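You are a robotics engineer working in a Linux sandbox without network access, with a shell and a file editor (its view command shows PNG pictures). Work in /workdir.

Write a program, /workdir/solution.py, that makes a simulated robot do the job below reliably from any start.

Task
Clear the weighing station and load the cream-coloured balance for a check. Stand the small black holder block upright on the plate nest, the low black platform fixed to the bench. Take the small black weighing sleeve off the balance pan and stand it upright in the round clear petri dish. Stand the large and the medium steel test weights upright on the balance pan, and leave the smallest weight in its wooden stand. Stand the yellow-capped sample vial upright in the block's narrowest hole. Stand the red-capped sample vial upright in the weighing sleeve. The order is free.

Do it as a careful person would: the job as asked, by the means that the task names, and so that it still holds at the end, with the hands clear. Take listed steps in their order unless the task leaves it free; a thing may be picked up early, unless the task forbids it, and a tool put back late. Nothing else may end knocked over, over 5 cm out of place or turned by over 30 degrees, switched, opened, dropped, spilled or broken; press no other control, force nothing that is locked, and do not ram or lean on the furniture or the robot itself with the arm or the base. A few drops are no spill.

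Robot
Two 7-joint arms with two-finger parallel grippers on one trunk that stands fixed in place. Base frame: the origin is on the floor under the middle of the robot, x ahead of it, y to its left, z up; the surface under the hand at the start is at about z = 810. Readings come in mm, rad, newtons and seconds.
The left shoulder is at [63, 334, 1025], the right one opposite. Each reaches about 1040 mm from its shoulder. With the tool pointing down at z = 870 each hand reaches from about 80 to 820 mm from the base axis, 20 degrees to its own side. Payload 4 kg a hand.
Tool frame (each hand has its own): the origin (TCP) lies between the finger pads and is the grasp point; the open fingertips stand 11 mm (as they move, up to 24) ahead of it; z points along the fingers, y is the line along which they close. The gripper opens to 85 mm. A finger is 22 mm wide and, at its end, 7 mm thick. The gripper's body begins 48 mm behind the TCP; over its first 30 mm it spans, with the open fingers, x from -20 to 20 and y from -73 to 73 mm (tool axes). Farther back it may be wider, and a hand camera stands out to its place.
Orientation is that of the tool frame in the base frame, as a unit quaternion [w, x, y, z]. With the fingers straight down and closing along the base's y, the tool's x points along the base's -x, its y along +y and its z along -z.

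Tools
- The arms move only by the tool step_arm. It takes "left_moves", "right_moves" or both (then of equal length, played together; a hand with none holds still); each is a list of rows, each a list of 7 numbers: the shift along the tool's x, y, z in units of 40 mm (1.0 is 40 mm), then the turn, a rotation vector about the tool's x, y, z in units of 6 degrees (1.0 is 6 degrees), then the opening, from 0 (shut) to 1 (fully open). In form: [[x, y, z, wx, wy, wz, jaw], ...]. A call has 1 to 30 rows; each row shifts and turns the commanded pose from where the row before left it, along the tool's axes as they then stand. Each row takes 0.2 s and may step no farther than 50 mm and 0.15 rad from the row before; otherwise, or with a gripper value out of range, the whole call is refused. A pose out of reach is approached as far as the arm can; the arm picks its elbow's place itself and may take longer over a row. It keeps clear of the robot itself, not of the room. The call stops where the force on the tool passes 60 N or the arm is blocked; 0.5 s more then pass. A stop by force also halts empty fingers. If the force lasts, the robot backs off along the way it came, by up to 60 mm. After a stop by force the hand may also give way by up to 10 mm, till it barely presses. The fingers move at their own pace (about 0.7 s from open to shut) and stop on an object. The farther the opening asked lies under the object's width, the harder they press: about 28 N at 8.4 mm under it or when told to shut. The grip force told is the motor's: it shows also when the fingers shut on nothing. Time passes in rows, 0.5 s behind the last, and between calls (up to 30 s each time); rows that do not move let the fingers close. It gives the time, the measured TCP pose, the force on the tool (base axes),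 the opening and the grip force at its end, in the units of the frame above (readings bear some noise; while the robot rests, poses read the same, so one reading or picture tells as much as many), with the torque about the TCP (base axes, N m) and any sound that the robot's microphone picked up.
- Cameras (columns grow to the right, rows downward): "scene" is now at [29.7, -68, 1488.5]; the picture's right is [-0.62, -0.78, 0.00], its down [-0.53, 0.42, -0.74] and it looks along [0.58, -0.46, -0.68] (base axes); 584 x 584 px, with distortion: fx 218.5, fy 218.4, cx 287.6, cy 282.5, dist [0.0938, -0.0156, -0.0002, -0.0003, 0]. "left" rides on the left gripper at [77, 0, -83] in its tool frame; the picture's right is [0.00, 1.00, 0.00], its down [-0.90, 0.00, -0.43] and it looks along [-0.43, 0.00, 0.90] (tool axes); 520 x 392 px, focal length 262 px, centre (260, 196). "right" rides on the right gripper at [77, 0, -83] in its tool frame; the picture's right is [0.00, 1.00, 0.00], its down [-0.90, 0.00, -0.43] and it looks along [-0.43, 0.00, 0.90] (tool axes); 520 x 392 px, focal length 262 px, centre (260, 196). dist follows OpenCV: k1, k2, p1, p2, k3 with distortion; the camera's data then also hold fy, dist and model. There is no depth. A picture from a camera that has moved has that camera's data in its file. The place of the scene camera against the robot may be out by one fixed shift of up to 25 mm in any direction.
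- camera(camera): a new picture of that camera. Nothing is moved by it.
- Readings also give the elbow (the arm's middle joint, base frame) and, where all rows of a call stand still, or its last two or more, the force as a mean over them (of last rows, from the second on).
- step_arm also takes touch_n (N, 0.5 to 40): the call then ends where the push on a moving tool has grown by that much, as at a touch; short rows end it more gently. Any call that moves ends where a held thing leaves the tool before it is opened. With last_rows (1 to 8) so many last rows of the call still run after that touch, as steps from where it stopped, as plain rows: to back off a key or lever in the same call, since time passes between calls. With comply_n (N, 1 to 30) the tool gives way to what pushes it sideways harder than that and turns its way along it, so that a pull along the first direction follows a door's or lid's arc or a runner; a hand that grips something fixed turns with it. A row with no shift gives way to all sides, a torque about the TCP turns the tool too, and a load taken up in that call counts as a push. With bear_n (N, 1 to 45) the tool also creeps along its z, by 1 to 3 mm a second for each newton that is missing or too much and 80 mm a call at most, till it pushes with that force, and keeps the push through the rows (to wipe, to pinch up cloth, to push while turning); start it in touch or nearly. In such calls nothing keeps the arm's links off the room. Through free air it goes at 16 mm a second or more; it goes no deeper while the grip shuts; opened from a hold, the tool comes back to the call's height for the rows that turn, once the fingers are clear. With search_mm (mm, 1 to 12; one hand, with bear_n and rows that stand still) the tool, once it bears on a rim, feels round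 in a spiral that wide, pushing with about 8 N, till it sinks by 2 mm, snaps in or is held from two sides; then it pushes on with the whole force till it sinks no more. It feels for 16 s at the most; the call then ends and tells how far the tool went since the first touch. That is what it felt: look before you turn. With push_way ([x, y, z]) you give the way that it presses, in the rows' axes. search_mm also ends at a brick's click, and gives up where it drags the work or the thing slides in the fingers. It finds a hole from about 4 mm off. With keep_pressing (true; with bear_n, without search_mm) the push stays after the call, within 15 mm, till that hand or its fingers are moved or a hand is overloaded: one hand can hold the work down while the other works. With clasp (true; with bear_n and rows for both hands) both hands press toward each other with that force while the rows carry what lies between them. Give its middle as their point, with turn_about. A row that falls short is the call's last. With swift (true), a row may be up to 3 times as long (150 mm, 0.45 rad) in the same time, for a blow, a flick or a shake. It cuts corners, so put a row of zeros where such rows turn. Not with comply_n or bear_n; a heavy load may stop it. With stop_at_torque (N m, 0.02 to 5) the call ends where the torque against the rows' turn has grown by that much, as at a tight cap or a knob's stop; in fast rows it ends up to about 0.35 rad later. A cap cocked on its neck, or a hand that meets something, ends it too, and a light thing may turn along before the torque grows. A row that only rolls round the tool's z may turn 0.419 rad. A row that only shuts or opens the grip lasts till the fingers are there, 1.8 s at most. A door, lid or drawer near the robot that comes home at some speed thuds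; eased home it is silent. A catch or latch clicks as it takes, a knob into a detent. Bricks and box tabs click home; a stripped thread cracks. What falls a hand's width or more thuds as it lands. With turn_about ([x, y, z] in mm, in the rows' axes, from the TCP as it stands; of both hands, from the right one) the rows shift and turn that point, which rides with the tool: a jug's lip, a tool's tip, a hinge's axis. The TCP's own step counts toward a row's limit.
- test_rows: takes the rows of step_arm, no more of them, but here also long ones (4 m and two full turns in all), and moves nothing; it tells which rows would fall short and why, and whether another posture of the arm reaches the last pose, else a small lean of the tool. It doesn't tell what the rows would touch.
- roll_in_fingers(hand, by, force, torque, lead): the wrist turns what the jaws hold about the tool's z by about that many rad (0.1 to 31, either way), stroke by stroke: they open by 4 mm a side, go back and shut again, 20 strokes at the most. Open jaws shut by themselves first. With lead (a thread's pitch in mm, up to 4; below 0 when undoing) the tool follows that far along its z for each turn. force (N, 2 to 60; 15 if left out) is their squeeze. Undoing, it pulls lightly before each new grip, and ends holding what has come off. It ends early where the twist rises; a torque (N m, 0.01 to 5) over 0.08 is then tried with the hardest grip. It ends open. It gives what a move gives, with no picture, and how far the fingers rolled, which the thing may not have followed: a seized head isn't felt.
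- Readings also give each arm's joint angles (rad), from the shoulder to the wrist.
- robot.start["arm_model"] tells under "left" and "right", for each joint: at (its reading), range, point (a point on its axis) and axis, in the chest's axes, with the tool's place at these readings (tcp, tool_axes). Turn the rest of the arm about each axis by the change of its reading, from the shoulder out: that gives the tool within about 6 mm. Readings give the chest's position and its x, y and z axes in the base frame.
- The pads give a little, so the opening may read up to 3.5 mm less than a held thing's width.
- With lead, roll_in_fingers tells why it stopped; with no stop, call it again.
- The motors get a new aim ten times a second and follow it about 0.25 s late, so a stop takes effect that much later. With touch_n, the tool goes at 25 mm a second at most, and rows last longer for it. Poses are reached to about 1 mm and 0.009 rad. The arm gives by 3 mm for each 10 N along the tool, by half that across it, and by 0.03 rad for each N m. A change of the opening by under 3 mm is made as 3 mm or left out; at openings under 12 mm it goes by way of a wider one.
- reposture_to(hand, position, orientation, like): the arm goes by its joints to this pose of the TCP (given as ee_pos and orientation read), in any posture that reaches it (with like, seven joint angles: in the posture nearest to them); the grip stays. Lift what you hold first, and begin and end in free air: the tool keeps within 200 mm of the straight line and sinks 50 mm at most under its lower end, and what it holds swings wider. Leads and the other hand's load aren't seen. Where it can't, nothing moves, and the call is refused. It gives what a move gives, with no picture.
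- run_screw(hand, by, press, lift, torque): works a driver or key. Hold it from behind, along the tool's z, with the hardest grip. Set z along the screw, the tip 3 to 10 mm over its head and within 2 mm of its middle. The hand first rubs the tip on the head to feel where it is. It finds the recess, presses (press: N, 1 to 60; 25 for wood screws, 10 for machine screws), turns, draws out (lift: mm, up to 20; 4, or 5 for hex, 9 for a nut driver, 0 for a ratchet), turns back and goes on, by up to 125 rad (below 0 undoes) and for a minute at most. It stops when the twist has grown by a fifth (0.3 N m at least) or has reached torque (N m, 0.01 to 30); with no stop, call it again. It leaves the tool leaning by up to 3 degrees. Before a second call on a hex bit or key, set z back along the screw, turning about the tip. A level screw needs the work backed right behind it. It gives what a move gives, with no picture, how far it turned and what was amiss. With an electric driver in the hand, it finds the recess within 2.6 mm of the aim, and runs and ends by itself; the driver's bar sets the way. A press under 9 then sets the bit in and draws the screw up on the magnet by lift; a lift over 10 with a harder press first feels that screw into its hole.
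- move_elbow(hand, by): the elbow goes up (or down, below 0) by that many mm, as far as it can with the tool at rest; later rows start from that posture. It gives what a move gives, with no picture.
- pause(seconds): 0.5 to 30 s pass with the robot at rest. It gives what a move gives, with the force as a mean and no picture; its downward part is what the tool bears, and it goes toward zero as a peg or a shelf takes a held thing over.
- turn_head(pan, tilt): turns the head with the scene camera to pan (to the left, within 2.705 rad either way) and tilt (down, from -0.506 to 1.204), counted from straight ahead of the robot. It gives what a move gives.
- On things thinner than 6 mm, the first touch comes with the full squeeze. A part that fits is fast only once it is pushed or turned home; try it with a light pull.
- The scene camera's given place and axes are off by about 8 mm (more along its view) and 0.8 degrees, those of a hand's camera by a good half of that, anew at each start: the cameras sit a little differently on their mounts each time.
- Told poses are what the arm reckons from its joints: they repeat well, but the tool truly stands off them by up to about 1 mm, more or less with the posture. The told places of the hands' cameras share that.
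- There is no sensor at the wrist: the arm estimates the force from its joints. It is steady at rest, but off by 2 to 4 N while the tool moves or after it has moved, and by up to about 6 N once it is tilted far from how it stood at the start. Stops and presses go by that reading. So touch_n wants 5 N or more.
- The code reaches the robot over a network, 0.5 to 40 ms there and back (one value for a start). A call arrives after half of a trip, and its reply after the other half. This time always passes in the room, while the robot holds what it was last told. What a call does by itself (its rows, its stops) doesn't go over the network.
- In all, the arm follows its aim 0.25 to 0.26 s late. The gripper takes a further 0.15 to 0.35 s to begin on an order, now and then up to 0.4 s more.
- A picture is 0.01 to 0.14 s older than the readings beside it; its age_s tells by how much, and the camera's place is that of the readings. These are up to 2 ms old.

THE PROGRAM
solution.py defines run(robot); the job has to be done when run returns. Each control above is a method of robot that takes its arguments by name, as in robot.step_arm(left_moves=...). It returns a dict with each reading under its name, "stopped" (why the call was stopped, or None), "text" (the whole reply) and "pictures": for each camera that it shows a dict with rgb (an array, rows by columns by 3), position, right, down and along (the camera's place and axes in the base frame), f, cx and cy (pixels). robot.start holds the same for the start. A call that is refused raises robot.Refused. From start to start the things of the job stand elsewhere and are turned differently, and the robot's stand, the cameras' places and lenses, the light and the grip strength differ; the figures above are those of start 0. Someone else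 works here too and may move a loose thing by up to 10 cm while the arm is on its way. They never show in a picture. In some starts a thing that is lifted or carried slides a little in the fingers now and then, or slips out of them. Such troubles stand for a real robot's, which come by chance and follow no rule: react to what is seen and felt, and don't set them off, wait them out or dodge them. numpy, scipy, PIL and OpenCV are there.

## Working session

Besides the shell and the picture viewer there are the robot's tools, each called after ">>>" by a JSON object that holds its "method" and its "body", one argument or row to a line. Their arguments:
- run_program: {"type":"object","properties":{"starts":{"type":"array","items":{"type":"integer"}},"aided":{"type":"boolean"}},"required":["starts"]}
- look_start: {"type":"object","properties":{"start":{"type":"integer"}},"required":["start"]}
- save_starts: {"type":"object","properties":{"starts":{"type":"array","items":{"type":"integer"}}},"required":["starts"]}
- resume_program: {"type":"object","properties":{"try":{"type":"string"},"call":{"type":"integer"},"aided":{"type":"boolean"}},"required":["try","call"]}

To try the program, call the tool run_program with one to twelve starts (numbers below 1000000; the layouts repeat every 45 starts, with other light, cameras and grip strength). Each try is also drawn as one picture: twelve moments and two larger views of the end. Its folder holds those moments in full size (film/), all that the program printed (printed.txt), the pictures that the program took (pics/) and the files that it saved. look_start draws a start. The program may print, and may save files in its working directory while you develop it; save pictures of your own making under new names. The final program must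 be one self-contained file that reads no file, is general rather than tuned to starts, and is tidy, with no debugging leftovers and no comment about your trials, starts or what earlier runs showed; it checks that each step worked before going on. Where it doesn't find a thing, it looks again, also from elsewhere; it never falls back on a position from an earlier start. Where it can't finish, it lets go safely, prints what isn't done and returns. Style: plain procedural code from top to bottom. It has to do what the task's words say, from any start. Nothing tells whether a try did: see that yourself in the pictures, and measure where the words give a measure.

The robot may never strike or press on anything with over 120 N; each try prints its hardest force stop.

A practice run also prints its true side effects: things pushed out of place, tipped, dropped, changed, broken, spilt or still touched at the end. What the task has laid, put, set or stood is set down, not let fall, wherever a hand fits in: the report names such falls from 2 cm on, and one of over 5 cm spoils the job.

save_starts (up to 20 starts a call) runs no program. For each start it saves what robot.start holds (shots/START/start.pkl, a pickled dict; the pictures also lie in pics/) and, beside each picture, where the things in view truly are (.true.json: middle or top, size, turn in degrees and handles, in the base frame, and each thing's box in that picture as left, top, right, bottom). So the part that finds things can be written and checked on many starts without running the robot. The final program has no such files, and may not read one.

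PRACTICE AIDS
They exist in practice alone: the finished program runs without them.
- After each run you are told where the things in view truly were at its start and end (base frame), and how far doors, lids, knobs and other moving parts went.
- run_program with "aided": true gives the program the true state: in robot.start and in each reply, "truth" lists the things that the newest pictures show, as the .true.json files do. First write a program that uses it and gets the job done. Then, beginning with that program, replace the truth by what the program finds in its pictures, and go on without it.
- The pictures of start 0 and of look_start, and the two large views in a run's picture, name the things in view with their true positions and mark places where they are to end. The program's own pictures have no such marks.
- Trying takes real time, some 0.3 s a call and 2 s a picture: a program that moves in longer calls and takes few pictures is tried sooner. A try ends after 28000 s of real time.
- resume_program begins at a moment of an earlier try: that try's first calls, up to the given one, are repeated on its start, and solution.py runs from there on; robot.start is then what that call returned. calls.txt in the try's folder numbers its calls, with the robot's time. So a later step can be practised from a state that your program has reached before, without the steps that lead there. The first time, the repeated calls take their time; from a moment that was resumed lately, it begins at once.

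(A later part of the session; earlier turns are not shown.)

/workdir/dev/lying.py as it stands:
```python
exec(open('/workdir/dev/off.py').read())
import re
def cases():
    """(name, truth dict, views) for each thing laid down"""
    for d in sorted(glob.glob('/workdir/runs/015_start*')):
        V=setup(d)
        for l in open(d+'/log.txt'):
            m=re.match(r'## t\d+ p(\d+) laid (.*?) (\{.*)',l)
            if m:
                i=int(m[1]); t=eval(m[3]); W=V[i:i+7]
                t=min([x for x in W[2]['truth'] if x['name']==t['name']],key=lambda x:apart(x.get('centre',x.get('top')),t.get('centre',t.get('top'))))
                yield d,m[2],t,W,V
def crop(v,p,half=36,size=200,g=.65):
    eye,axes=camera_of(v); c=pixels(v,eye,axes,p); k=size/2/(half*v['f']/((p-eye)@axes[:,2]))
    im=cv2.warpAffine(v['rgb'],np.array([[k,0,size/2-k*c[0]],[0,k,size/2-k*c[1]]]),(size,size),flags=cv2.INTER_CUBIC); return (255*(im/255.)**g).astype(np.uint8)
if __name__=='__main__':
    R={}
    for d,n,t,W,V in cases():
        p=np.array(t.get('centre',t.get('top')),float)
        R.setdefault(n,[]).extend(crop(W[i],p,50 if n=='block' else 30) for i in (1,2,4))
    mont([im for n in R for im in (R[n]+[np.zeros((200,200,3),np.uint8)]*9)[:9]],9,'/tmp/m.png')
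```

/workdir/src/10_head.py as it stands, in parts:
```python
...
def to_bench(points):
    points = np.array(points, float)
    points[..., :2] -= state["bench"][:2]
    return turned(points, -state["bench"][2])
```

>>> {"method": "run_program", "body": {
  "starts": [23,2,42,29,19,10],
  "aided": true
}}

```text
start 23: the program ran to its end; ended at 537 s after 322 calls; force stops 0; side effects: none; picture: runs/016_start23/film.png
truly, at the start (base frame, mm): vial holder block middle [682.0, -378.0, 836.0], turned 79.0 degrees; plate nest top [346.0, -716.0, 839.0], turned 0.0 degrees; weighing sleeve top [629.0, -242.0, 871.0], turned 6.0 degrees; petri dish top [696.0, -765.0, 814.0], turned 75.0 degrees; hundred gram test weight middle [241.0, -539.0, 829.0], turned -22.0 degrees; weighing pan top [642.0, -253.0, 868.0], turned 0.0 degrees; fifty gram test weight middle [241.0, -167.0, 825.0], turned 134.0 degrees; sample vial middle [460.0, -648.0, 833.0], turned 161.0 degrees; holder block narrow hole top [666.0, -388.0, 835.0], turned 79.0 degrees; sample vial middle [404.0, -416.0, 833.0], turned 0.0 degrees; glass vial middle [337.0, -599.0, 962.0], turned 30.0 degrees; rear clamp jaw middle [337.0, -577.0, 925.0], slid to -1.1 (shut -1.0, open 3.0); vial cap middle [374.0, -193.0, 946.0], turned -53.0 degrees; vial cap middle [354.0, -193.0, 946.0], turned 165.0 degrees; vial cap middle [394.0, -193.0, 946.0], turned -58.0 degrees; vial cap middle [334.0, -193.0, 946.0], turned -30.0 degrees
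truly, at the end (base frame, mm): vial holder block middle [347.0, -716.0, 865.0], turned 37.0 degrees; plate nest top [346.0, -716.0, 839.0], turned 0.0 degrees; weighing sleeve top [698.0, -766.0, 817.0], turned -6.0 degrees; petri dish top [696.0, -765.0, 814.0], turned 75.0 degrees; hundred gram test weight middle [661.0, -262.0, 887.0], turned 61.0 degrees; weighing pan top [642.0, -253.0, 867.0], turned 0.0 degrees; fifty gram test weight middle [624.0, -242.0, 882.0], turned -171.0 degrees; sample vial middle [330.0, -712.0, 887.0], turned -156.0 degrees; holder block narrow hole top [329.0, -712.0, 864.0], turned 37.0 degrees; sample vial middle [698.0, -766.0, 840.0], turned 40.0 degrees; emergency stop middle [35.0, -719.0, 899.0], slid to 0.0 (shut 0.0, open 6.0); glass vial middle [337.0, -599.0, 962.0], turned 30.0 degrees; front clamp jaw middle [337.0, -620.0, 925.0], slid to -1.1 (shut -1.0, open 3.0); clamp valve middle [32.0, -795.0, 862.0], turned to 0.0 degrees (shut 0.0, open 90.0); sample vial middle [180.0, -915.0, 836.0], turned 19.0 degrees; sample vial middle [140.0, -915.0, 836.0], turned -12.0 degrees
truly, parts that move: rear clamp jaw slides from -1 (shut) to 3 (open) mm: -1.1 at the start, -1.1 to -1.1 on the way, -1.1 at the end; front clamp jaw slides from -1 (shut) to 3 (open) mm: -1.1 at the start, -1.1 to -1.1 on the way, -1.1 at the end; balance calibrate key slides from 0 (shut) to 2 (open) mm: -0 at the start, -0 to -0 on the way, -0 at the end; emergency stop slides from 0 (shut) to 6 (open) mm: 0 at the start, 0 to 0 on the way, 0 at the end; clamp valve turns from 0 (shut) to 90 (open) degrees: 0 at the start, 0 to 0 on the way, 0 at the end; balance tare key slides from 0 (shut) to 2 (open) mm: -0 at the start, -0 to -0 on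 the way, -0 at the end; balance power key slides from 0 (shut) to 2 (open) mm: -0 at the start, -0 to -0 on the way, -0 at the end; air pump switch turns from 0 (shut) to 90 (open) degrees: 0 at the start, 0 to 0 on the way, 0 at the end
Everything is in its place.
sim 537 s, cpu 50 s, 52 pictures, tries 0211111

start 2: the program ran to its end; ended at 875 s after 515 calls; force stops 0; side effects: none; picture: runs/016_start2/film.png
truly, at the start (base frame, mm): vial holder block middle [807.0, -382.0, 836.0], turned 94.0 degrees; plate nest top [446.0, -716.0, 839.0], turned 0.0 degrees; weighing sleeve top [764.0, -256.0, 871.0], turned -78.0 degrees; petri dish top [724.0, -580.0, 814.0], turned 94.0 degrees; hundred gram test weight middle [396.0, -369.0, 829.0], turned -107.0 degrees; weighing pan top [742.0, -253.0, 868.0], turned 0.0 degrees; fifty gram test weight middle [309.0, -379.0, 825.0], turned 127.0 degrees; sample vial middle [707.0, -869.0, 833.0], turned -20.0 degrees; holder block narrow hole top [794.0, -395.0, 835.0], turned 94.0 degrees; sample vial middle [477.0, -164.0, 833.0], turned -177.0 degrees; vial cap middle [454.0, -193.0, 946.0], turned 165.0 degrees; vial cap middle [434.0, -193.0, 946.0], turned -30.0 degrees; vial cap middle [474.0, -193.0, 946.0], turned -53.0 degrees; vial cap middle [494.0, -193.0, 946.0], turned -58.0 degrees; vial cap middle [514.0, -193.0, 946.0], turned -89.0 degrees; glass vial middle [454.0, -193.0, 926.0], turned 165.0 degrees
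truly, at the end (base frame, mm): vial holder block middle [446.0, -715.0, 865.0], turned 46.0 degrees; plate nest top [446.0, -716.0, 839.0], turned 0.0 degrees; weighing sleeve top [722.0, -579.0, 817.0], turned -116.0 degrees; petri dish top [724.0, -580.0, 814.0], turned 94.0 degrees; hundred gram test weight middle [758.0, -239.0, 887.0], turned -99.0 degrees; weighing pan top [742.0, -253.0, 867.0], turned 0.0 degrees; fifty gram test weight middle [722.0, -240.0, 882.0], turned -128.0 degrees; sample vial middle [427.0, -714.0, 887.0], turned -112.0 degrees; holder block narrow hole top [427.0, -714.0, 864.0], turned 46.0 degrees; sample vial middle [722.0, -579.0, 840.0], turned -99.0 degrees; emergency stop middle [135.0, -719.0, 899.0], slid to 0.0 (shut 0.0, open 6.0); clamp valve middle [132.0, -795.0, 862.0], turned to 0.0 degrees (shut 0.0, open 90.0); air pump switch middle [72.0, -795.0, 862.0], turned to 0.0 degrees (shut 0.0, open 90.0); sample vial middle [240.0, -915.0, 836.0], turned -12.0 degrees; shaker heat dial middle [7.0, -796.0, 862.0], turned to -60.0 degrees (shut -60.0, open 60.0); shaker run key middle [6.0, -717.0, 876.0], slid to -0.0 (shut 0.0, open 2.0)
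truly, parts that move: rear clamp jaw slides from -1 (shut) to 3 (open) mm: -1.1 at the start, -1.1 to -1.1 on the way, -1.1 at the end; front clamp jaw slides from -1 (shut) to 3 (open) mm: -1.1 at the start, -1.1 to -1.1 on the way, -1.1 at the end; emergency stop slides from 0 (shut) to 6 (open) mm: 0 at the start, 0 to 0 on the way, 0 at the end; clamp valve turns from 0 (shut) to 90 (open) degrees: 0 at the start, 0 to 0 on the way, 0 at the end; air pump switch turns from 0 (shut) to 90 (open) degrees: 0 at the start, 0 to 0 on the way, 0 at the end; shaker heat dial turns from -60 (shut) to 60 (open) degrees: -60 at the start, -60 to -60 on the way, -60 at the end; shaker run key slides from 0 (shut) to 2 (open) mm: -0 at the start, -0 to -0 on the way, -0 at the end; balance calibrate key slides from 0 (shut) to 2 (open) mm: -0 at the start, -0 to -0 on the way, -0 at the end
Everything is in its place.
sim 875 s, cpu 57 s, 68 pictures, tries 0122131

start 42: the program ran to its end; ended at 604 s after 350 calls; force stops 0; side effects: none; picture: runs/016_start42/film.png
truly, at the start (base frame, mm): vial holder block middle [671.0, 162.0, 836.0], turned 50.0 degrees; plate nest top [786.0, -226.0, 839.0], turned 45.0 degrees; weighing sleeve top [676.0, 327.0, 871.0], turned 117.0 degrees; hundred gram test weight middle [416.0, 35.0, 829.0], turned 47.0 degrees; weighing pan top [668.0, 310.0, 868.0], turned 45.0 degrees; fifty gram test weight middle [348.0, 11.0, 825.0], turned 71.0 degrees; sample vial middle [1030.0, -14.0, 833.0], turned 104.0 degrees; holder block narrow hole top [653.0, 161.0, 835.0], turned 50.0 degrees; sample vial middle [537.0, 223.0, 833.0], turned -139.0 degrees; vial cap middle [478.0, 206.0, 946.0], turned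 -69.0 degrees; vial cap middle [465.0, 192.0, 946.0], turned -44.0 degrees; vial cap middle [493.0, 191.0, 946.0], turned -91.0 degrees; vial cap middle [451.0, 177.0, 946.0], turned -13.0 degrees; glass vial middle [478.0, 206.0, 926.0], turned -69.0 degrees; vial cap middle [507.0, 178.0, 946.0], turned -120.0 degrees; vial cap middle [436.0, 163.0, 946.0], turned -8.0 degrees
truly, at the end (base frame, mm): vial holder block middle [789.0, -222.0, 865.0], turned 48.0 degrees; plate nest top [786.0, -226.0, 839.0], turned 45.0 degrees; weighing sleeve top [975.0, -165.0, 817.0], turned 102.0 degrees; petri dish top [974.0, -164.0, 814.0], turned -7.0 degrees; hundred gram test weight middle [648.0, 306.0, 887.0], turned 25.0 degrees; weighing pan top [668.0, 310.0, 867.0], turned 45.0 degrees; fifty gram test weight middle [689.0, 318.0, 882.0], turned 58.0 degrees; sample vial middle [771.0, -222.0, 887.0], turned 48.0 degrees; holder block narrow hole top [771.0, -222.0, 864.0], turned 48.0 degrees; sample vial middle [537.0, 223.0, 833.0], turned -139.0 degrees; barrier belt middle [145.0, 784.0, 929.0], its own corners [[-156.0, 1076.0, 905.0], [447.0, 492.0, 905.0], [447.0, 492.0, 955.0], [-156.0, 1076.0, 955.0]], 8% lying open; barrier belt middle [366.0, 1052.0, 929.0], its own corners [[84.0, 1323.0, 905.0], [648.0, 781.0, 905.0], [648.0, 781.0, 955.0], [84.0, 1323.0, 955.0]], 8% lying open; mains switch middle [442.0, -684.0, 862.0], turned to 90.0 degrees (shut 0.0, open 90.0)
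truly, parts that move: balance calibrate key slides from 0 (shut) to 2 (open) mm: -0 at the start, -0 to -0 on the way, -0 at the end; balance power key slides from 0 (shut) to 2 (open) mm: -0 at the start, -0 to -0 on the way, -0 at the end; rear clamp jaw slides from -1 (shut) to 3 (open) mm: -1.1 at the start, -1.1 to -1.1 on the way, -1.1 at the end; emergency stop slides from 0 (shut) to 6 (open) mm: 0 at the start, 0 to 0 on the way, 0 at the end; clamp valve turns from 0 (shut) to 90 (open) degrees: 0 at the start, 0 to 0 on the way, 0 at the end; shaker run key slides from 0 (shut) to 2 (open) mm: -0 at the start, -0 to -0 on the way, -0 at the end; air pump switch turns from 0 (shut) to 90 (open) degrees: 0 at the start, 0 to 0 on the way, 0 at the end; front clamp jaw slides from -1 (shut) to 3 (open) mm: -1.1 at the start, -1.1 to -1.1 on the way, -1.1 at the end
Not done: red vial is not in its place.
sim 604 s, cpu 45 s, 55 pictures, tries 0102211

start 29: the program ran to its end; ended at 809 s after 519 calls; force stops 0; side effects: weight tipped; picture: runs/016_start29/film.png
truly, at the start (base frame, mm): vial holder block middle [710.0, -27.0, 836.0], turned 127.0 degrees; plate nest top [715.0, -509.0, 839.0], turned 45.0 degrees; weighing sleeve top [573.0, 10.0, 871.0], turned -126.0 degrees; petri dish top [839.0, -423.0, 814.0], turned -4.0 degrees; hundred gram test weight middle [436.0, -417.0, 829.0], turned -126.0 degrees; weighing pan top [598.0, 27.0, 868.0], turned 45.0 degrees; fifty gram test weight middle [397.0, -203.0, 825.0], turned -39.0 degrees; sample vial middle [1007.0, -309.0, 833.0], turned -35.0 degrees; holder block narrow hole top [707.0, -45.0, 835.0], turned 127.0 degrees; sample vial middle [510.0,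 -391.0, 833.0], turned 175.0 degrees; glass vial middle [626.0, -433.0, 962.0], turned 75.0 degrees; rear clamp jaw middle [611.0, -418.0, 925.0], slid to -1.1 (shut -1.0, open 3.0); vial cap middle [408.0, -77.0, 946.0], turned -69.0 degrees; vial cap middle [422.0, -91.0, 946.0], turned -91.0 degrees; vial cap middle [394.0, -91.0, 946.0], turned -44.0 degrees; vial cap middle [436.0, -105.0, 946.0], turned -120.0 degrees
truly, at the end (base frame, mm): vial holder block middle [716.0, -506.0, 865.0], turned 85.0 degrees; plate nest top [715.0, -509.0, 839.0], turned 45.0 degrees; weighing sleeve top [839.0, -422.0, 817.0], turned -149.0 degrees; petri dish top [839.0, -423.0, 814.0], turned -3.0 degrees; hundred gram test weight middle [614.0, 34.0, 887.0], turned -51.0 degrees; weighing pan top [598.0, 27.0, 867.0], turned 45.0 degrees; fifty gram test weight middle [504.0, -373.0, 819.0], turned 16.0 degrees; holder block narrow hole top [701.0, -518.0, 864.0], turned 85.0 degrees; sample vial middle [839.0, -422.0, 840.0], turned -144.0 degrees; barrier belt middle [295.0, 769.0, 929.0], its own corners [[14.0, 1040.0, 905.0], [577.0, 498.0, 905.0], [577.0, 498.0, 955.0], [14.0, 1040.0, 955.0]], 8% lying open; shaker run key middle [405.0, -821.0, 876.0], slid to -0.0 (shut 0.0, open 2.0); mains switch middle [371.0, -967.0, 862.0], turned to 90.0 degrees (shut 0.0, open 90.0); shaker speed dial middle [415.0, -923.0, 862.0], turned to -60.0 degrees (shut -60.0, open 60.0); barrier belt middle [75.0, 501.0, 929.0], its own corners [[-227.0, 793.0, 905.0], [376.0, 209.0, 905.0], [376.0, 209.0, 955.0], [-227.0, 793.0, 955.0]], 8% lying open; emergency stop middle [498.0, -731.0, 899.0], slid to 0.0 (shut 0.0, open 6.0); shaker heat dial middle [462.0, -876.0, 862.0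], turned to -60.0 degrees (shut -60.0, open 60.0)
truly, parts that move: rear clamp jaw slides from -1 (shut) to 3 (open) mm: -1.1 at the start, -1.1 to -1.1 on the way, -1.1 at the end; front clamp jaw slides from -1 (shut) to 3 (open) mm: -1.1 at the start, -1.1 to -1.1 on the way, -1.1 at the end; balance power key slides from 0 (shut) to 2 (open) mm: -0 at the start, -0 to -0 on the way, -0 at the end; balance tare key slides from 0 (shut) to 2 (open) mm: -0 at the start, -0 to -0 on the way, -0 at the end; emergency stop slides from 0 (shut) to 6 (open) mm: 0 at the start, 0 to 0 on the way, 0 at the end; clamp valve turns from 0 (shut) to 90 (open) degrees: 0 at the start, 0 to 0 on the way, 0 at the end; air pump switch turns from 0 (shut) to 90 (open) degrees: 0 at the start, 0 to 0 on the way, 0 at the end; shaker run key slides from 0 (shut) to 2 (open) mm: -0 at the start, -0 to -0 on the way, -0 at the end
Not done: medium weight is not in its place.
sim 809 s, cpu 55 s, 101 pictures, tries 0111111

start 19: the program ran to its end; ended at 515 s after 306 calls; force stops 0; side effects: none; picture: runs/016_start19/film.png
truly, at the start (base frame, mm): vial holder block middle [764.0, -425.0, 836.0], turned 107.0 degrees; plate nest top [396.0, -716.0, 839.0], turned 0.0 degrees; weighing sleeve top [661.0, -245.0, 871.0], turned -174.0 degrees; petri dish top [766.0, -727.0, 814.0], turned -47.0 degrees; hundred gram test weight middle [237.0, -591.0, 829.0], turned 99.0 degrees; weighing pan top [692.0, -253.0, 868.0], turned 0.0 degrees; fifty gram test weight middle [382.0, -289.0, 825.0], turned -138.0 degrees; sample vial middle [391.0, -881.0, 833.0], turned -121.0 degrees; holder block narrow hole top [755.0, -441.0, 835.0], turned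 107.0 degrees; sample vial middle [305.0, -268.0, 833.0], turned 0.0 degrees; glass vial middle [387.0, -599.0, 962.0], turned 30.0 degrees; rear clamp jaw middle [387.0, -577.0, 925.0], slid to -1.1 (shut -1.0, open 3.0); front clamp jaw middle [387.0, -620.0, 925.0], slid to -1.1 (shut -1.0, open 3.0); vial clamp module middle [387.0, -592.0, 875.0], turned 0.0 degrees; vial cap middle [384.0, -193.0, 946.0], turned -30.0 degrees; vial cap middle [404.0, -193.0, 946.0], turned 165.0 degrees
truly, at the end (base frame, mm): vial holder block middle [402.0, -714.0, 865.0], turned 52.0 degrees; plate nest top [396.0, -716.0, 839.0], turned 0.0 degrees; weighing sleeve top [766.0, -728.0, 817.0], turned -180.0 degrees; petri dish top [766.0, -727.0, 814.0], turned -47.0 degrees; hundred gram test weight middle [715.0, -264.0, 887.0], turned 174.0 degrees; weighing pan top [692.0, -253.0, 867.0], turned 0.0 degrees; fifty gram test weight middle [678.0, -242.0, 882.0], turned 63.0 degrees; sample vial middle [384.0, -715.0, 887.0], turned -100.0 degrees; holder block narrow hole top [384.0, -716.0, 864.0], turned 52.0 degrees; emergency stop middle [85.0, -719.0, 899.0], slid to 0.0 (shut 0.0, open 6.0); clamp valve middle [82.0, -795.0, 862.0], turned to 0.0 degrees (shut 0.0, open 90.0); air pump switch middle [22.0, -795.0, 862.0], turned to 0.0 degrees (shut 0.0, open 90.0); glass vial middle [387.0, -599.0, 962.0], turned 30.0 degrees; sample vial middle [190.0, -915.0, 836.0], turned -12.0 degrees; sample vial middle [230.0, -915.0, 836.0], turned 19.0 degrees; front clamp jaw middle [387.0, -620.0, 925.0], slid to -1.1 (shut -1.0, open 3.0)
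truly, parts that move: rear clamp jaw slides from -1 (shut) to 3 (open) mm: -1.1 at the start, -1.1 to -1.1 on the way, -1.1 at the end; front clamp jaw slides from -1 (shut) to 3 (open) mm: -1.1 at the start, -1.1 to -1.1 on the way, -1.1 at the end; emergency stop slides from 0 (shut) to 6 (open) mm: 0 at the start, 0 to 0 on the way, 0 at the end; clamp valve turns from 0 (shut) to 90 (open) degrees: 0 at the start, 0 to 0 on the way, 0 at the end; air pump switch turns from 0 (shut) to 90 (open) degrees: 0 at the start, 0 to 0 on the way, 0 at the end; balance power key slides from 0 (shut) to 2 (open) mm: -0 at the start, -0 to -0 on the way, -0 at the end; balance calibrate key slides from 0 (shut) to 2 (open) mm: -0 at the start, -0 to -0 on the way, -0 at the end; balance tare key slides from 0 (shut) to 2 (open) mm: -0 at the start, -0 to -0 on the way, -0 at the end
Everything is in its place.
sim 515 s, cpu 46 s, 48 pictures, tries 0111111

start 10: the program ran to its end; ended at 659 s after 387 calls; force stops 0; side effects: none; picture: runs/016_start10/film.png
truly, at the start (base frame, mm): vial holder block middle [764.0, -190.0, 836.0], turned 72.0 degrees; plate nest top [786.0, -296.0, 839.0], turned 45.0 degrees; weighing sleeve top [652.0, 238.0, 871.0], turned 113.0 degrees; petri dish top [964.0, 21.0, 814.0], turned -57.0 degrees; hundred gram test weight middle [533.0, 28.0, 829.0], turned 174.0 degrees; weighing pan top [668.0, 240.0, 868.0], turned 45.0 degrees; fifty gram test weight middle [344.0, 3.0, 825.0], turned -2.0 degrees; sample vial middle [773.0, -97.0, 833.0], turned 42.0 degrees; holder block narrow hole top [748.0, -198.0, 835.0], turned 72.0 degrees; sample vial middle [526.0, -214.0, 833.0], turned 103.0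 degrees; vial cap middle [465.0, 121.0, 946.0], turned -44.0 degrees; vial cap middle [478.0, 135.0, 946.0], turned -69.0 degrees; vial cap middle [451.0, 107.0, 946.0], turned -13.0 degrees; vial cap middle [436.0, 93.0, 946.0], turned -8.0 degrees; vial cap middle [493.0, 121.0, 946.0], turned -91.0 degrees; vial cap middle [422.0, 78.0, 946.0], turned -150.0 degrees
truly, at the end (base frame, mm): vial holder block middle [788.0, -295.0, 865.0], turned 93.0 degrees; plate nest top [786.0, -296.0, 839.0], turned 45.0 degrees; weighing sleeve top [961.0, 20.0, 817.0], turned 120.0 degrees; petri dish top [965.0, 20.0, 814.0], turned -57.0 degrees; hundred gram test weight middle [662.0, 221.0, 887.0], turned 135.0 degrees; weighing pan top [668.0, 240.0, 867.0], turned 45.0 degrees; fifty gram test weight middle [687.0, 246.0, 882.0], turned -14.0 degrees; sample vial middle [775.0, -308.0, 887.0], turned 24.0 degrees; holder block narrow hole top [775.0, -308.0, 864.0], turned 93.0 degrees; sample vial middle [961.0, 20.0, 840.0], turned -165.0 degrees; barrier belt middle [145.0, 713.0, 929.0], its own corners [[-156.0, 1005.0, 905.0], [447.0, 421.0, 905.0], [447.0, 421.0, 955.0], [-156.0, 1005.0, 955.0]], 8% lying open; barrier belt middle [366.0, 981.0, 929.0], its own corners [[84.0, 1252.0, 905.0], [648.0, 710.0, 905.0], [648.0, 710.0, 955.0], [84.0, 1252.0, 955.0]], 8% lying open; mains switch middle [442.0, -755.0, 862.0], turned to 90.0 degrees (shut 0.0, open 90.0)
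truly, parts that move: balance power key slides from 0 (shut) to 2 (open) mm: -0 at the start, -0 to -0 on the way, -0 at the end; shaker run key slides from 0 (shut) to 2 (open) mm: -0 at the start, -0 to -0 on the way, -0 at the end; mains switch turns from 0 (shut) to 90 (open) degrees: 90 at the start, 90 to 90 on the way, 90 at the end; shaker speed dial turns from -60 (shut) to 60 (open) degrees: -60 at the start, -60 to -60 on the way, -60 at the end; emergency stop slides from 0 (shut) to 6 (open) mm: 0 at the start, 0 to 0 on the way, 0 at the end; shaker heat dial turns from -60 (shut) to 60 (open) degrees: -60 at the start, -60 to -60 on the way, -60 at the end; air pump switch turns from 0 (shut) to 90 (open) degrees: 0 at the start, 0 to 0 on the way, 0 at the end; front clamp jaw slides from -1 (shut) to 3 (open) mm: -1.1 at the start, -1.1 to -1.1 on the way, -1.1 at the end
Everything is in its place.
sim 659 s, cpu 50 s, 60 pictures, tries 0111211
```

```bash
cd /workdir; for s in 42 29 2; do echo == $s; grep '^##' runs/016_start$s/log.txt | grep -v measure | cut -c1-190 | head -70; done
```

```text
== 42
## t41 p6 < fit_bench [785.7,-227.3,45.0] 0.47
## t92 p20 < identify dish True
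## t92 p20 < identify block True
## t92 p20 < identify red vial True
## t92 p20 < identify yellow vial True
## t92 p20 < identify large weight True
## t133 p22 < identify medium weight True
## t148 p24 < identify sleeve True
## t148 p24 > carry yellow vial left pick [1009.9,-7.3,845.5,-19.5,70.0] place [863.6,-88.0,845.5,-48.0,70.0] cost 8.60 final False gap 24.00
## t182 p26 < pick_up True 14.40
## t199 p26 < touch_down -0.09
## t204 p27 < set_down yellow vial held False 24.40
## t204 p27 > carry sleeve right pick [667.3,321.8,898.0,26.8,54.0] place [964.4,-166.7,844.0,20.3,54.0] cost 0.77 final True gap 33.50
## t218 p27 > straighten_arm left
## t251 p29 < pick_up True 20.00
## t278 p30 < touch_down -0.13
## t283 p31 < set_down sleeve held False 33.60
## t283 p31 > carry large weight left pick [409.2,33.1,844.3,20.3,30.0] place [682.2,318.6,902.3,-11.1,30.0] cost 0.62 final True gap 36.00
## t309 p33 > forget large weight
## t309 p33 < pick_up False 36.40
## t309 p33 > search_around [-80.5,444.2,825.0] ['large weight']
## t319 p35 < identify large weight True
## t319 p35 > carry medium weight left pick [342.3,10.0,842.3,2.0,30.0] place [682.2,318.6,900.3,-11.1,30.0] cost 0.72 final True gap 32.00
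## t333 p37 < pick_up True 18.10
## t352 p37 < touch_down -1.89
## t357 p38 < set_down medium weight held False 31.60
## t357 p38 > carry block right pick [659.5,147.6,861.3,50.6,30.0] place [774.0,-237.6,890.3,48.3,30.0] cost 1.63 final True gap 60.00
## t388 p40 < pick_up True 50.80
## t408 p40 < touch_down 2.83
## t413 p41 < set_down block held False 60.30
## t413 p41 > carry large weight left pick [352.2,75.7,844.4,19.5,22.0] place [643.9,306.4,902.4,-2.3,22.0] cost 0.22 final True gap 36.00
## t446 p43 < pick_up True 22.00
## t465 p43 < touch_down -2.30
## t470 p44 < set_down large weight held False 36.00
## t470 p44 > carry yellow vial right pick [870.6,-105.3,866.7,15.5,38.0] place [761.5,-222.0,920.7,-11.4,38.0] cost 0.52 final True gap 29.00
## t498 p46 < pick_up True 14.40
## t529 p47 < stir_in True -0.20
## t534 p47 < touch_down 28.00
## t544 p47 < touch_down -0.30
## t549 p48 < set_down yellow vial held False 28.40
## t549 p48 > check_work
== 29
## t39 p6 < fit_bench [715.6,-507.7,44.8] 0.50
## t108 p18 < identify dish True
## t108 p18 < identify block True
## t108 p18 < identify red vial True
## t108 p18 < identify yellow vial True
## t147 p20 < identify large weight True
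## t162 p22 < identify medium weight True
## t171 p24 < identify sleeve True
## t171 p24 > carry sleeve right pick [567.3,8.9,901.3,13.5,30.0] place [831.3,-423.0,847.3,-6.9,30.0] cost 0.05 final True gap 33.50
## t185 p26 < pick_up True 19.20
## t204 p27 < touch_down -0.17
## t209 p28 < set_down sleeve held False 33.10
## t209 p28 > carry large weight left pick [434.5,-409.9,843.7,-73.2,38.0] place [607.4,34.2,901.7,2.0,38.0] cost 0.12 final True gap 36.00
## t242 p30 < pick_up True 21.60
## t261 p30 < touch_down -2.34
## t267 p31 < set_down large weight held False 35.60
## t267 p31 > carry red vial right pick [506.8,-386.8,862.3,-47.7,30.0] place [832.7,-422.0,869.3,-6.8,30.0] cost 0.19 final True gap 29.00
## t295 p33 < pick_up True 14.80
## t324 p34 < stir_in True -4.09
## t332 p34 < touch_down -0.79
## t338 p35 < set_down red vial held False 29.20
## t338 p35 > carry block right pick [706.7,-30.0,861.4,37.1,22.0] place [709.6,-506.4,890.4,-5.1,22.0] cost 0.29 final True gap 65.00
## t354 p37 < pick_up True 46.00
## t373 p37 < touch_down 0.01
## t378 p38 < set_down block held False 65.30
## t378 p38 > carry yellow vial right pick [997.4,-309.2,864.0,1.3,54.0] place [696.4,-525.3,918.0,53.7,54.0] cost 1.45 final True gap 29.00
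## t395 p40 < pick_up True 14.40
## t431 p41 < stir_in True -5.48
## t440 p41 < touch_down 0.22
## t445 p42 < set_down yellow vial held False 29.20
## t445 p42 > carry medium weight right pick [405.0,-209.8,848.4,-39.5,-22.0] place [565.9,25.7,906.4,164.4,-22.0] cost 3.45 final True gap 27.00
## t464 p44 < pick_up True 17.90
## t466 p44 TRAVEL FAILED right [565.1,26.0,935.0,164.4,-22.0] [406.6,-214.7,924.6,-39.5,-21.8]
## t466 p44 < set_down medium weight held True 0.00
## t468 p44 > search_around [-11.0,424.0,825.0] ['medium weight']
## t500 p50 < identify medium weight False
## t591 p66 < identify medium weight False
## t591 p66 > search_around [40.0,565.0,830.0] ['medium weight']
## t595 p66 > straighten_arm right
## t637 p72 < identify medium weight False
## t637 p72 > search_around [170.0,500.0,830.0] ['medium weight']
## t660 p78 < identify medium weight False
## t660 p78 > search_around [45.0,435.0,830.0] ['medium weight']
## t692 p82 < identify medium weight False
## t692 p82 > search_around [-80.0,500.0,830.0] ['medium weight']
## t726 p88 < identify medium weight False
## t726 p88 > search_around [30.0,150.0,830.0] ['medium weight']
## t766 p94 < identify medium weight True
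## t766 p94 > check_work
== 2
## t35 p6 < fit_bench [445.1,-715.6,-0.2] 0.42
## t76 p18 < identify dish True
## t76 p18 < identify block True
## t76 p18 < identify red vial True
## t115 p20 < identify yellow vial True
## t115 p20 < identify large weight True
## t115 p20 < identify medium weight True
## t129 p22 < identify sleeve True
## t129 p22 > carry sleeve right pick [756.3,-254.3,900.7,-14.0,38.0] place [718.2,-573.8,846.7,-50.6,38.0] cost 0.15 final True gap 33.50
## t147 p24 < pick_up True 19.90
## t168 p25 < touch_down 0.10
## t173 p26 < set_down sleeve held False 33.60
## t173 p26 > carry block right pick [801.8,-382.4,861.4,4.5,22.0] place [443.1,-709.7,890.4,-44.7,22.0] cost 0.48 final True gap 65.00
## t189 p28 < pick_up True 45.90
## t206 p28 < touch_down -0.17
## t211 p29 < set_down block held False 65.50
## t211 p29 > carry yellow vial right pick [701.4,-864.4,866.7,-39.8,38.0] place [421.8,-710.1,920.7,-16.0,38.0] cost 0.54 final True gap 29.00
## t225 p31 < pick_up True 14.80
## t253 p32 < stir_in False -0.30
## t279 p33 < stir_in False 0.50
## t304 p34 < stir_in False 0.40
## t328 p35 < stir_in False 0.50
## t331 p35 < set_down yellow vial held True 14.80
## t350 p35 < touch_down 1.60
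## t355 p36 < set_down yellow vial held False 29.10
## t355 p36 > carry medium weight left pick [309.8,-370.6,840.6,-100.7,46.0] place [752.5,-234.7,898.6,-39.2,46.0] cost 0.65 final True gap 32.00
## t384 p38 < pick_up True 17.90
## t386 p38 TRAVEL FAILED left [752.6,-234.8,927.1,-39.2,46.0] [318.4,-327.9,937.0,-100.8,46.2]
## t386 p38 < set_down medium weight held True 0.00
## t388 p38 > search_around [-128.0,384.9,825.0] ['medium weight']
## t396 p40 < identify medium weight True
## t396 p40 > carry large weight left pick [389.6,-363.6,842.6,-44.4,46.0] place [752.5,-234.7,900.6,-39.2,46.0] cost 0.95 final True gap 36.00
## t415 p42 < pick_up True 22.10
## t437 p42 < touch_down -1.72
## t442 p43 < set_down large weight held False 36.10
## t442 p43 > carry yellow vial right pick [390.1,-835.7,867.3,-26.6,30.0] place [424.7,-707.5,921.3,-66.2,30.0] cost 0.55 final True gap 29.00
## t467 p45 < pick_up True 14.00
## t494 p46 < stir_in True -4.20
## t502 p46 < touch_down -0.10
## t508 p47 < set_down yellow vial held False 28.80
## t508 p47 > carry medium weight left pick [322.8,-342.4,839.0,-88.9,54.0] place [713.7,-238.3,897.0,-10.7,54.0] cost 1.18 final True gap 32.00
## t540 p49 < pick_up True 17.60
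## t553 p49 > straighten_arm left
## t556 p49 TRAVEL FAILED left [713.2,-238.3,925.0,-10.7,54.0] [664.8,-201.1,969.2,-16.5,46.8]
## t556 p49 < set_down medium weight held True 17.60
## t563 p49 > straighten_arm left
## t566 p49 TRAVEL FAILED left [637.1,-389.4,867.0,-21.0,54.0] [580.6,-283.0,990.4,-26.9,41.8]
## t566 p49 < set_down medium weight held True 17.60
## t575 p49 > straighten_arm left
## t597 p49 < touch_down 3.46
## t602 p50 < set_down medium weight held False 31.60
## t602 p50 > carry medium weight right pick [643.4,-441.1,842.4,-30.9,22.0] place [718.8,-240.7,900.4,7.7,22.0] cost 0.22 final True gap 32.00
## t620 p50 > straighten_arm left
## t637 p52 < pick_up True 17.90
## t652 p52 < touch_down -2.30
## t658 p53 < set_down medium weight held False 31.60
## t658 p53 > carry red vial left pick [477.0,-145.2,852.7,-89.8,38.0] place [434.9,-378.0,852.7,-51.9,38.0] cost 12.83 final False gap 24.00
## t675 p53 > straighten_arm left
## t703 p55 < pick_up True 14.80
## t720 p55 < touch_down -0.29
## t726 p56 < set_down red vial held False 24.40
## t726 p56 > carry red vial right pick [444.7,-388.8,862.4,-59.2,22.0] place [719.6,-577.1,869.4,-20.5,22.0] cost 0.27 final True gap 29.00
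## t758 p58 < pick_up True 14.30
## t788 p59 < stir_in False 0.71
## t822 p60 < stir_in True -5.90
## t829 p60 < touch_down 2.70
## t834 p61 < set_down red vial held False 29.70
## t834 p61 > check_work
```

```bash
cd /workdir; python3 dev/lying.py; python3 - <<'E'
exec(open('/workdir/dev/lying.py').read().split("if __name__")[0])
for d,n,t,W,V in cases(): print(d[-8:],n,t, to_bench(t.get('centre',t.get('top'))))
E
```

```text
_start11 sleeve {'name': 'weighing sleeve', 'top': [497.0, -592.0, 822.0], 'size': [16.0, 16.0], 'yaw': 0.0} [ 99.72 122.55 822.  ]
_start11 red vial {'name': 'sample vial', 'centre': [402.0, -342.0, 817.0], 'size': [15.0, 15.0, 46.0], 'yaw': -92.0, 'tilt': 90, 'foot_top_z': [810.0, 825.0]} [  4.72 372.55 817.  ]
_start11 yellow vial {'name': 'sample vial', 'centre': [299.0, -543.0, 817.0], 'size': [15.0, 15.0, 46.0], 'yaw': 168.0, 'tilt': 90, 'foot_top_z': [807.0, 828.0]} [-98.28 171.55 817.  ]
_start11 medium weight {'name': 'fifty gram test weight', 'centre': [300.0, -360.0, 819.0], 'size': [18.0, 18.0, 30.0], 'yaw': -128.0, 'tilt': 90, 'foot_top_z': [806.0, 831.0]} [-97.28 354.55 819.  ]
_start11 block {'name': 'vial holder block', 'centre': [597.0, -545.0, 835.0], 'size': [46.0, 51.0, 53.0], 'yaw': 169.0, 'tilt': 90, 'foot_top_z': [810.0, 861.0]} [199.72 169.55 835.  ]
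_start23 sleeve {'name': 'weighing sleeve', 'top': [445.0, -542.0, 822.0], 'size': [16.0, 16.0], 'yaw': -166.0} [ 98.3  172.87 822.  ]
_start23 red vial {'name': 'sample vial', 'centre': [350.0, -397.0, 817.0], 'size': [15.0, 15.0, 46.0], 'yaw': -129.0, 'tilt': 90, 'foot_top_z': [807.0, 828.0]} [  3.63 318.09 817.  ]
_start23 yellow vial {'name': 'sample vial', 'centre': [495.0, -495.0, 817.0], 'size': [15.0, 15.0, 46.0], 'yaw': -70.0, 'tilt': 90, 'foot_top_z': [809.0, 826.0]} [148.41 219.76 817.  ]
_start23 medium weight {'name': 'fifty gram test weight', 'centre': [551.0, -396.0, 819.0], 'size': [18.0, 18.0, 30.0], 'yaw': 63.0, 'tilt': 90, 'foot_top_z': [807.0, 831.0]} [204.63 318.63 819.  ]
_start23 block {'name': 'vial holder block', 'centre': [498.0, -695.0, 833.0], 'size': [46.0, 51.0, 53.0], 'yaw': 57.0, 'tilt': 90, 'foot_top_z': [810.0, 856.0]} [150.95  19.75 833.  ]
5_start6 sleeve {'name': 'weighing sleeve', 'top': [543.0, 589.0, 822.0], 'size': [16.0, 16.0], 'yaw': -149.0} [141.88 221.53 822.  ]
5_start6 red vial {'name': 'sample vial', 'centre': [394.0, 352.0, 817.0], 'size': [15.0, 15.0, 46.0], 'yaw': -154.0, 'tilt': 90, 'foot_top_z': [807.0, 827.0]} [-94.93 370.82 817.  ]
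5_start6 yellow vial {'name': 'sample vial', 'centre': [652.0, 549.0, 817.0], 'size': [15.0, 15.0, 46.0], 'yaw': 29.0, 'tilt': 90, 'foot_top_z': [809.0, 826.0]} [101.74 112.58 817.  ]
5_start6 large weight {'name': 'hundred gram test weight', 'centre': [445.0, 699.0, 821.0], 'size': [22.0, 22.0, 39.0], 'yaw': -107.0, 'tilt': 90, 'foot_top_z': [807.0, 835.0]} [252.   319.39 821.  ]
5_start6 medium weight {'name': 'fifty gram test weight', 'centre': [397.0, 455.0, 819.0], 'size': [18.0, 18.0, 30.0], 'yaw': 9.0, 'tilt': 90, 'foot_top_z': [809.0, 829.0]} [  8.06 367.69 819.  ]
5_start6 block {'name': 'vial holder block', 'centre': [544.0, 747.0, 835.0], 'size': [46.0, 51.0, 53.0], 'yaw': -149.0, 'tilt': 90, 'foot_top_z': [810.0, 861.0]} [299.88 220.33 835.  ]
```

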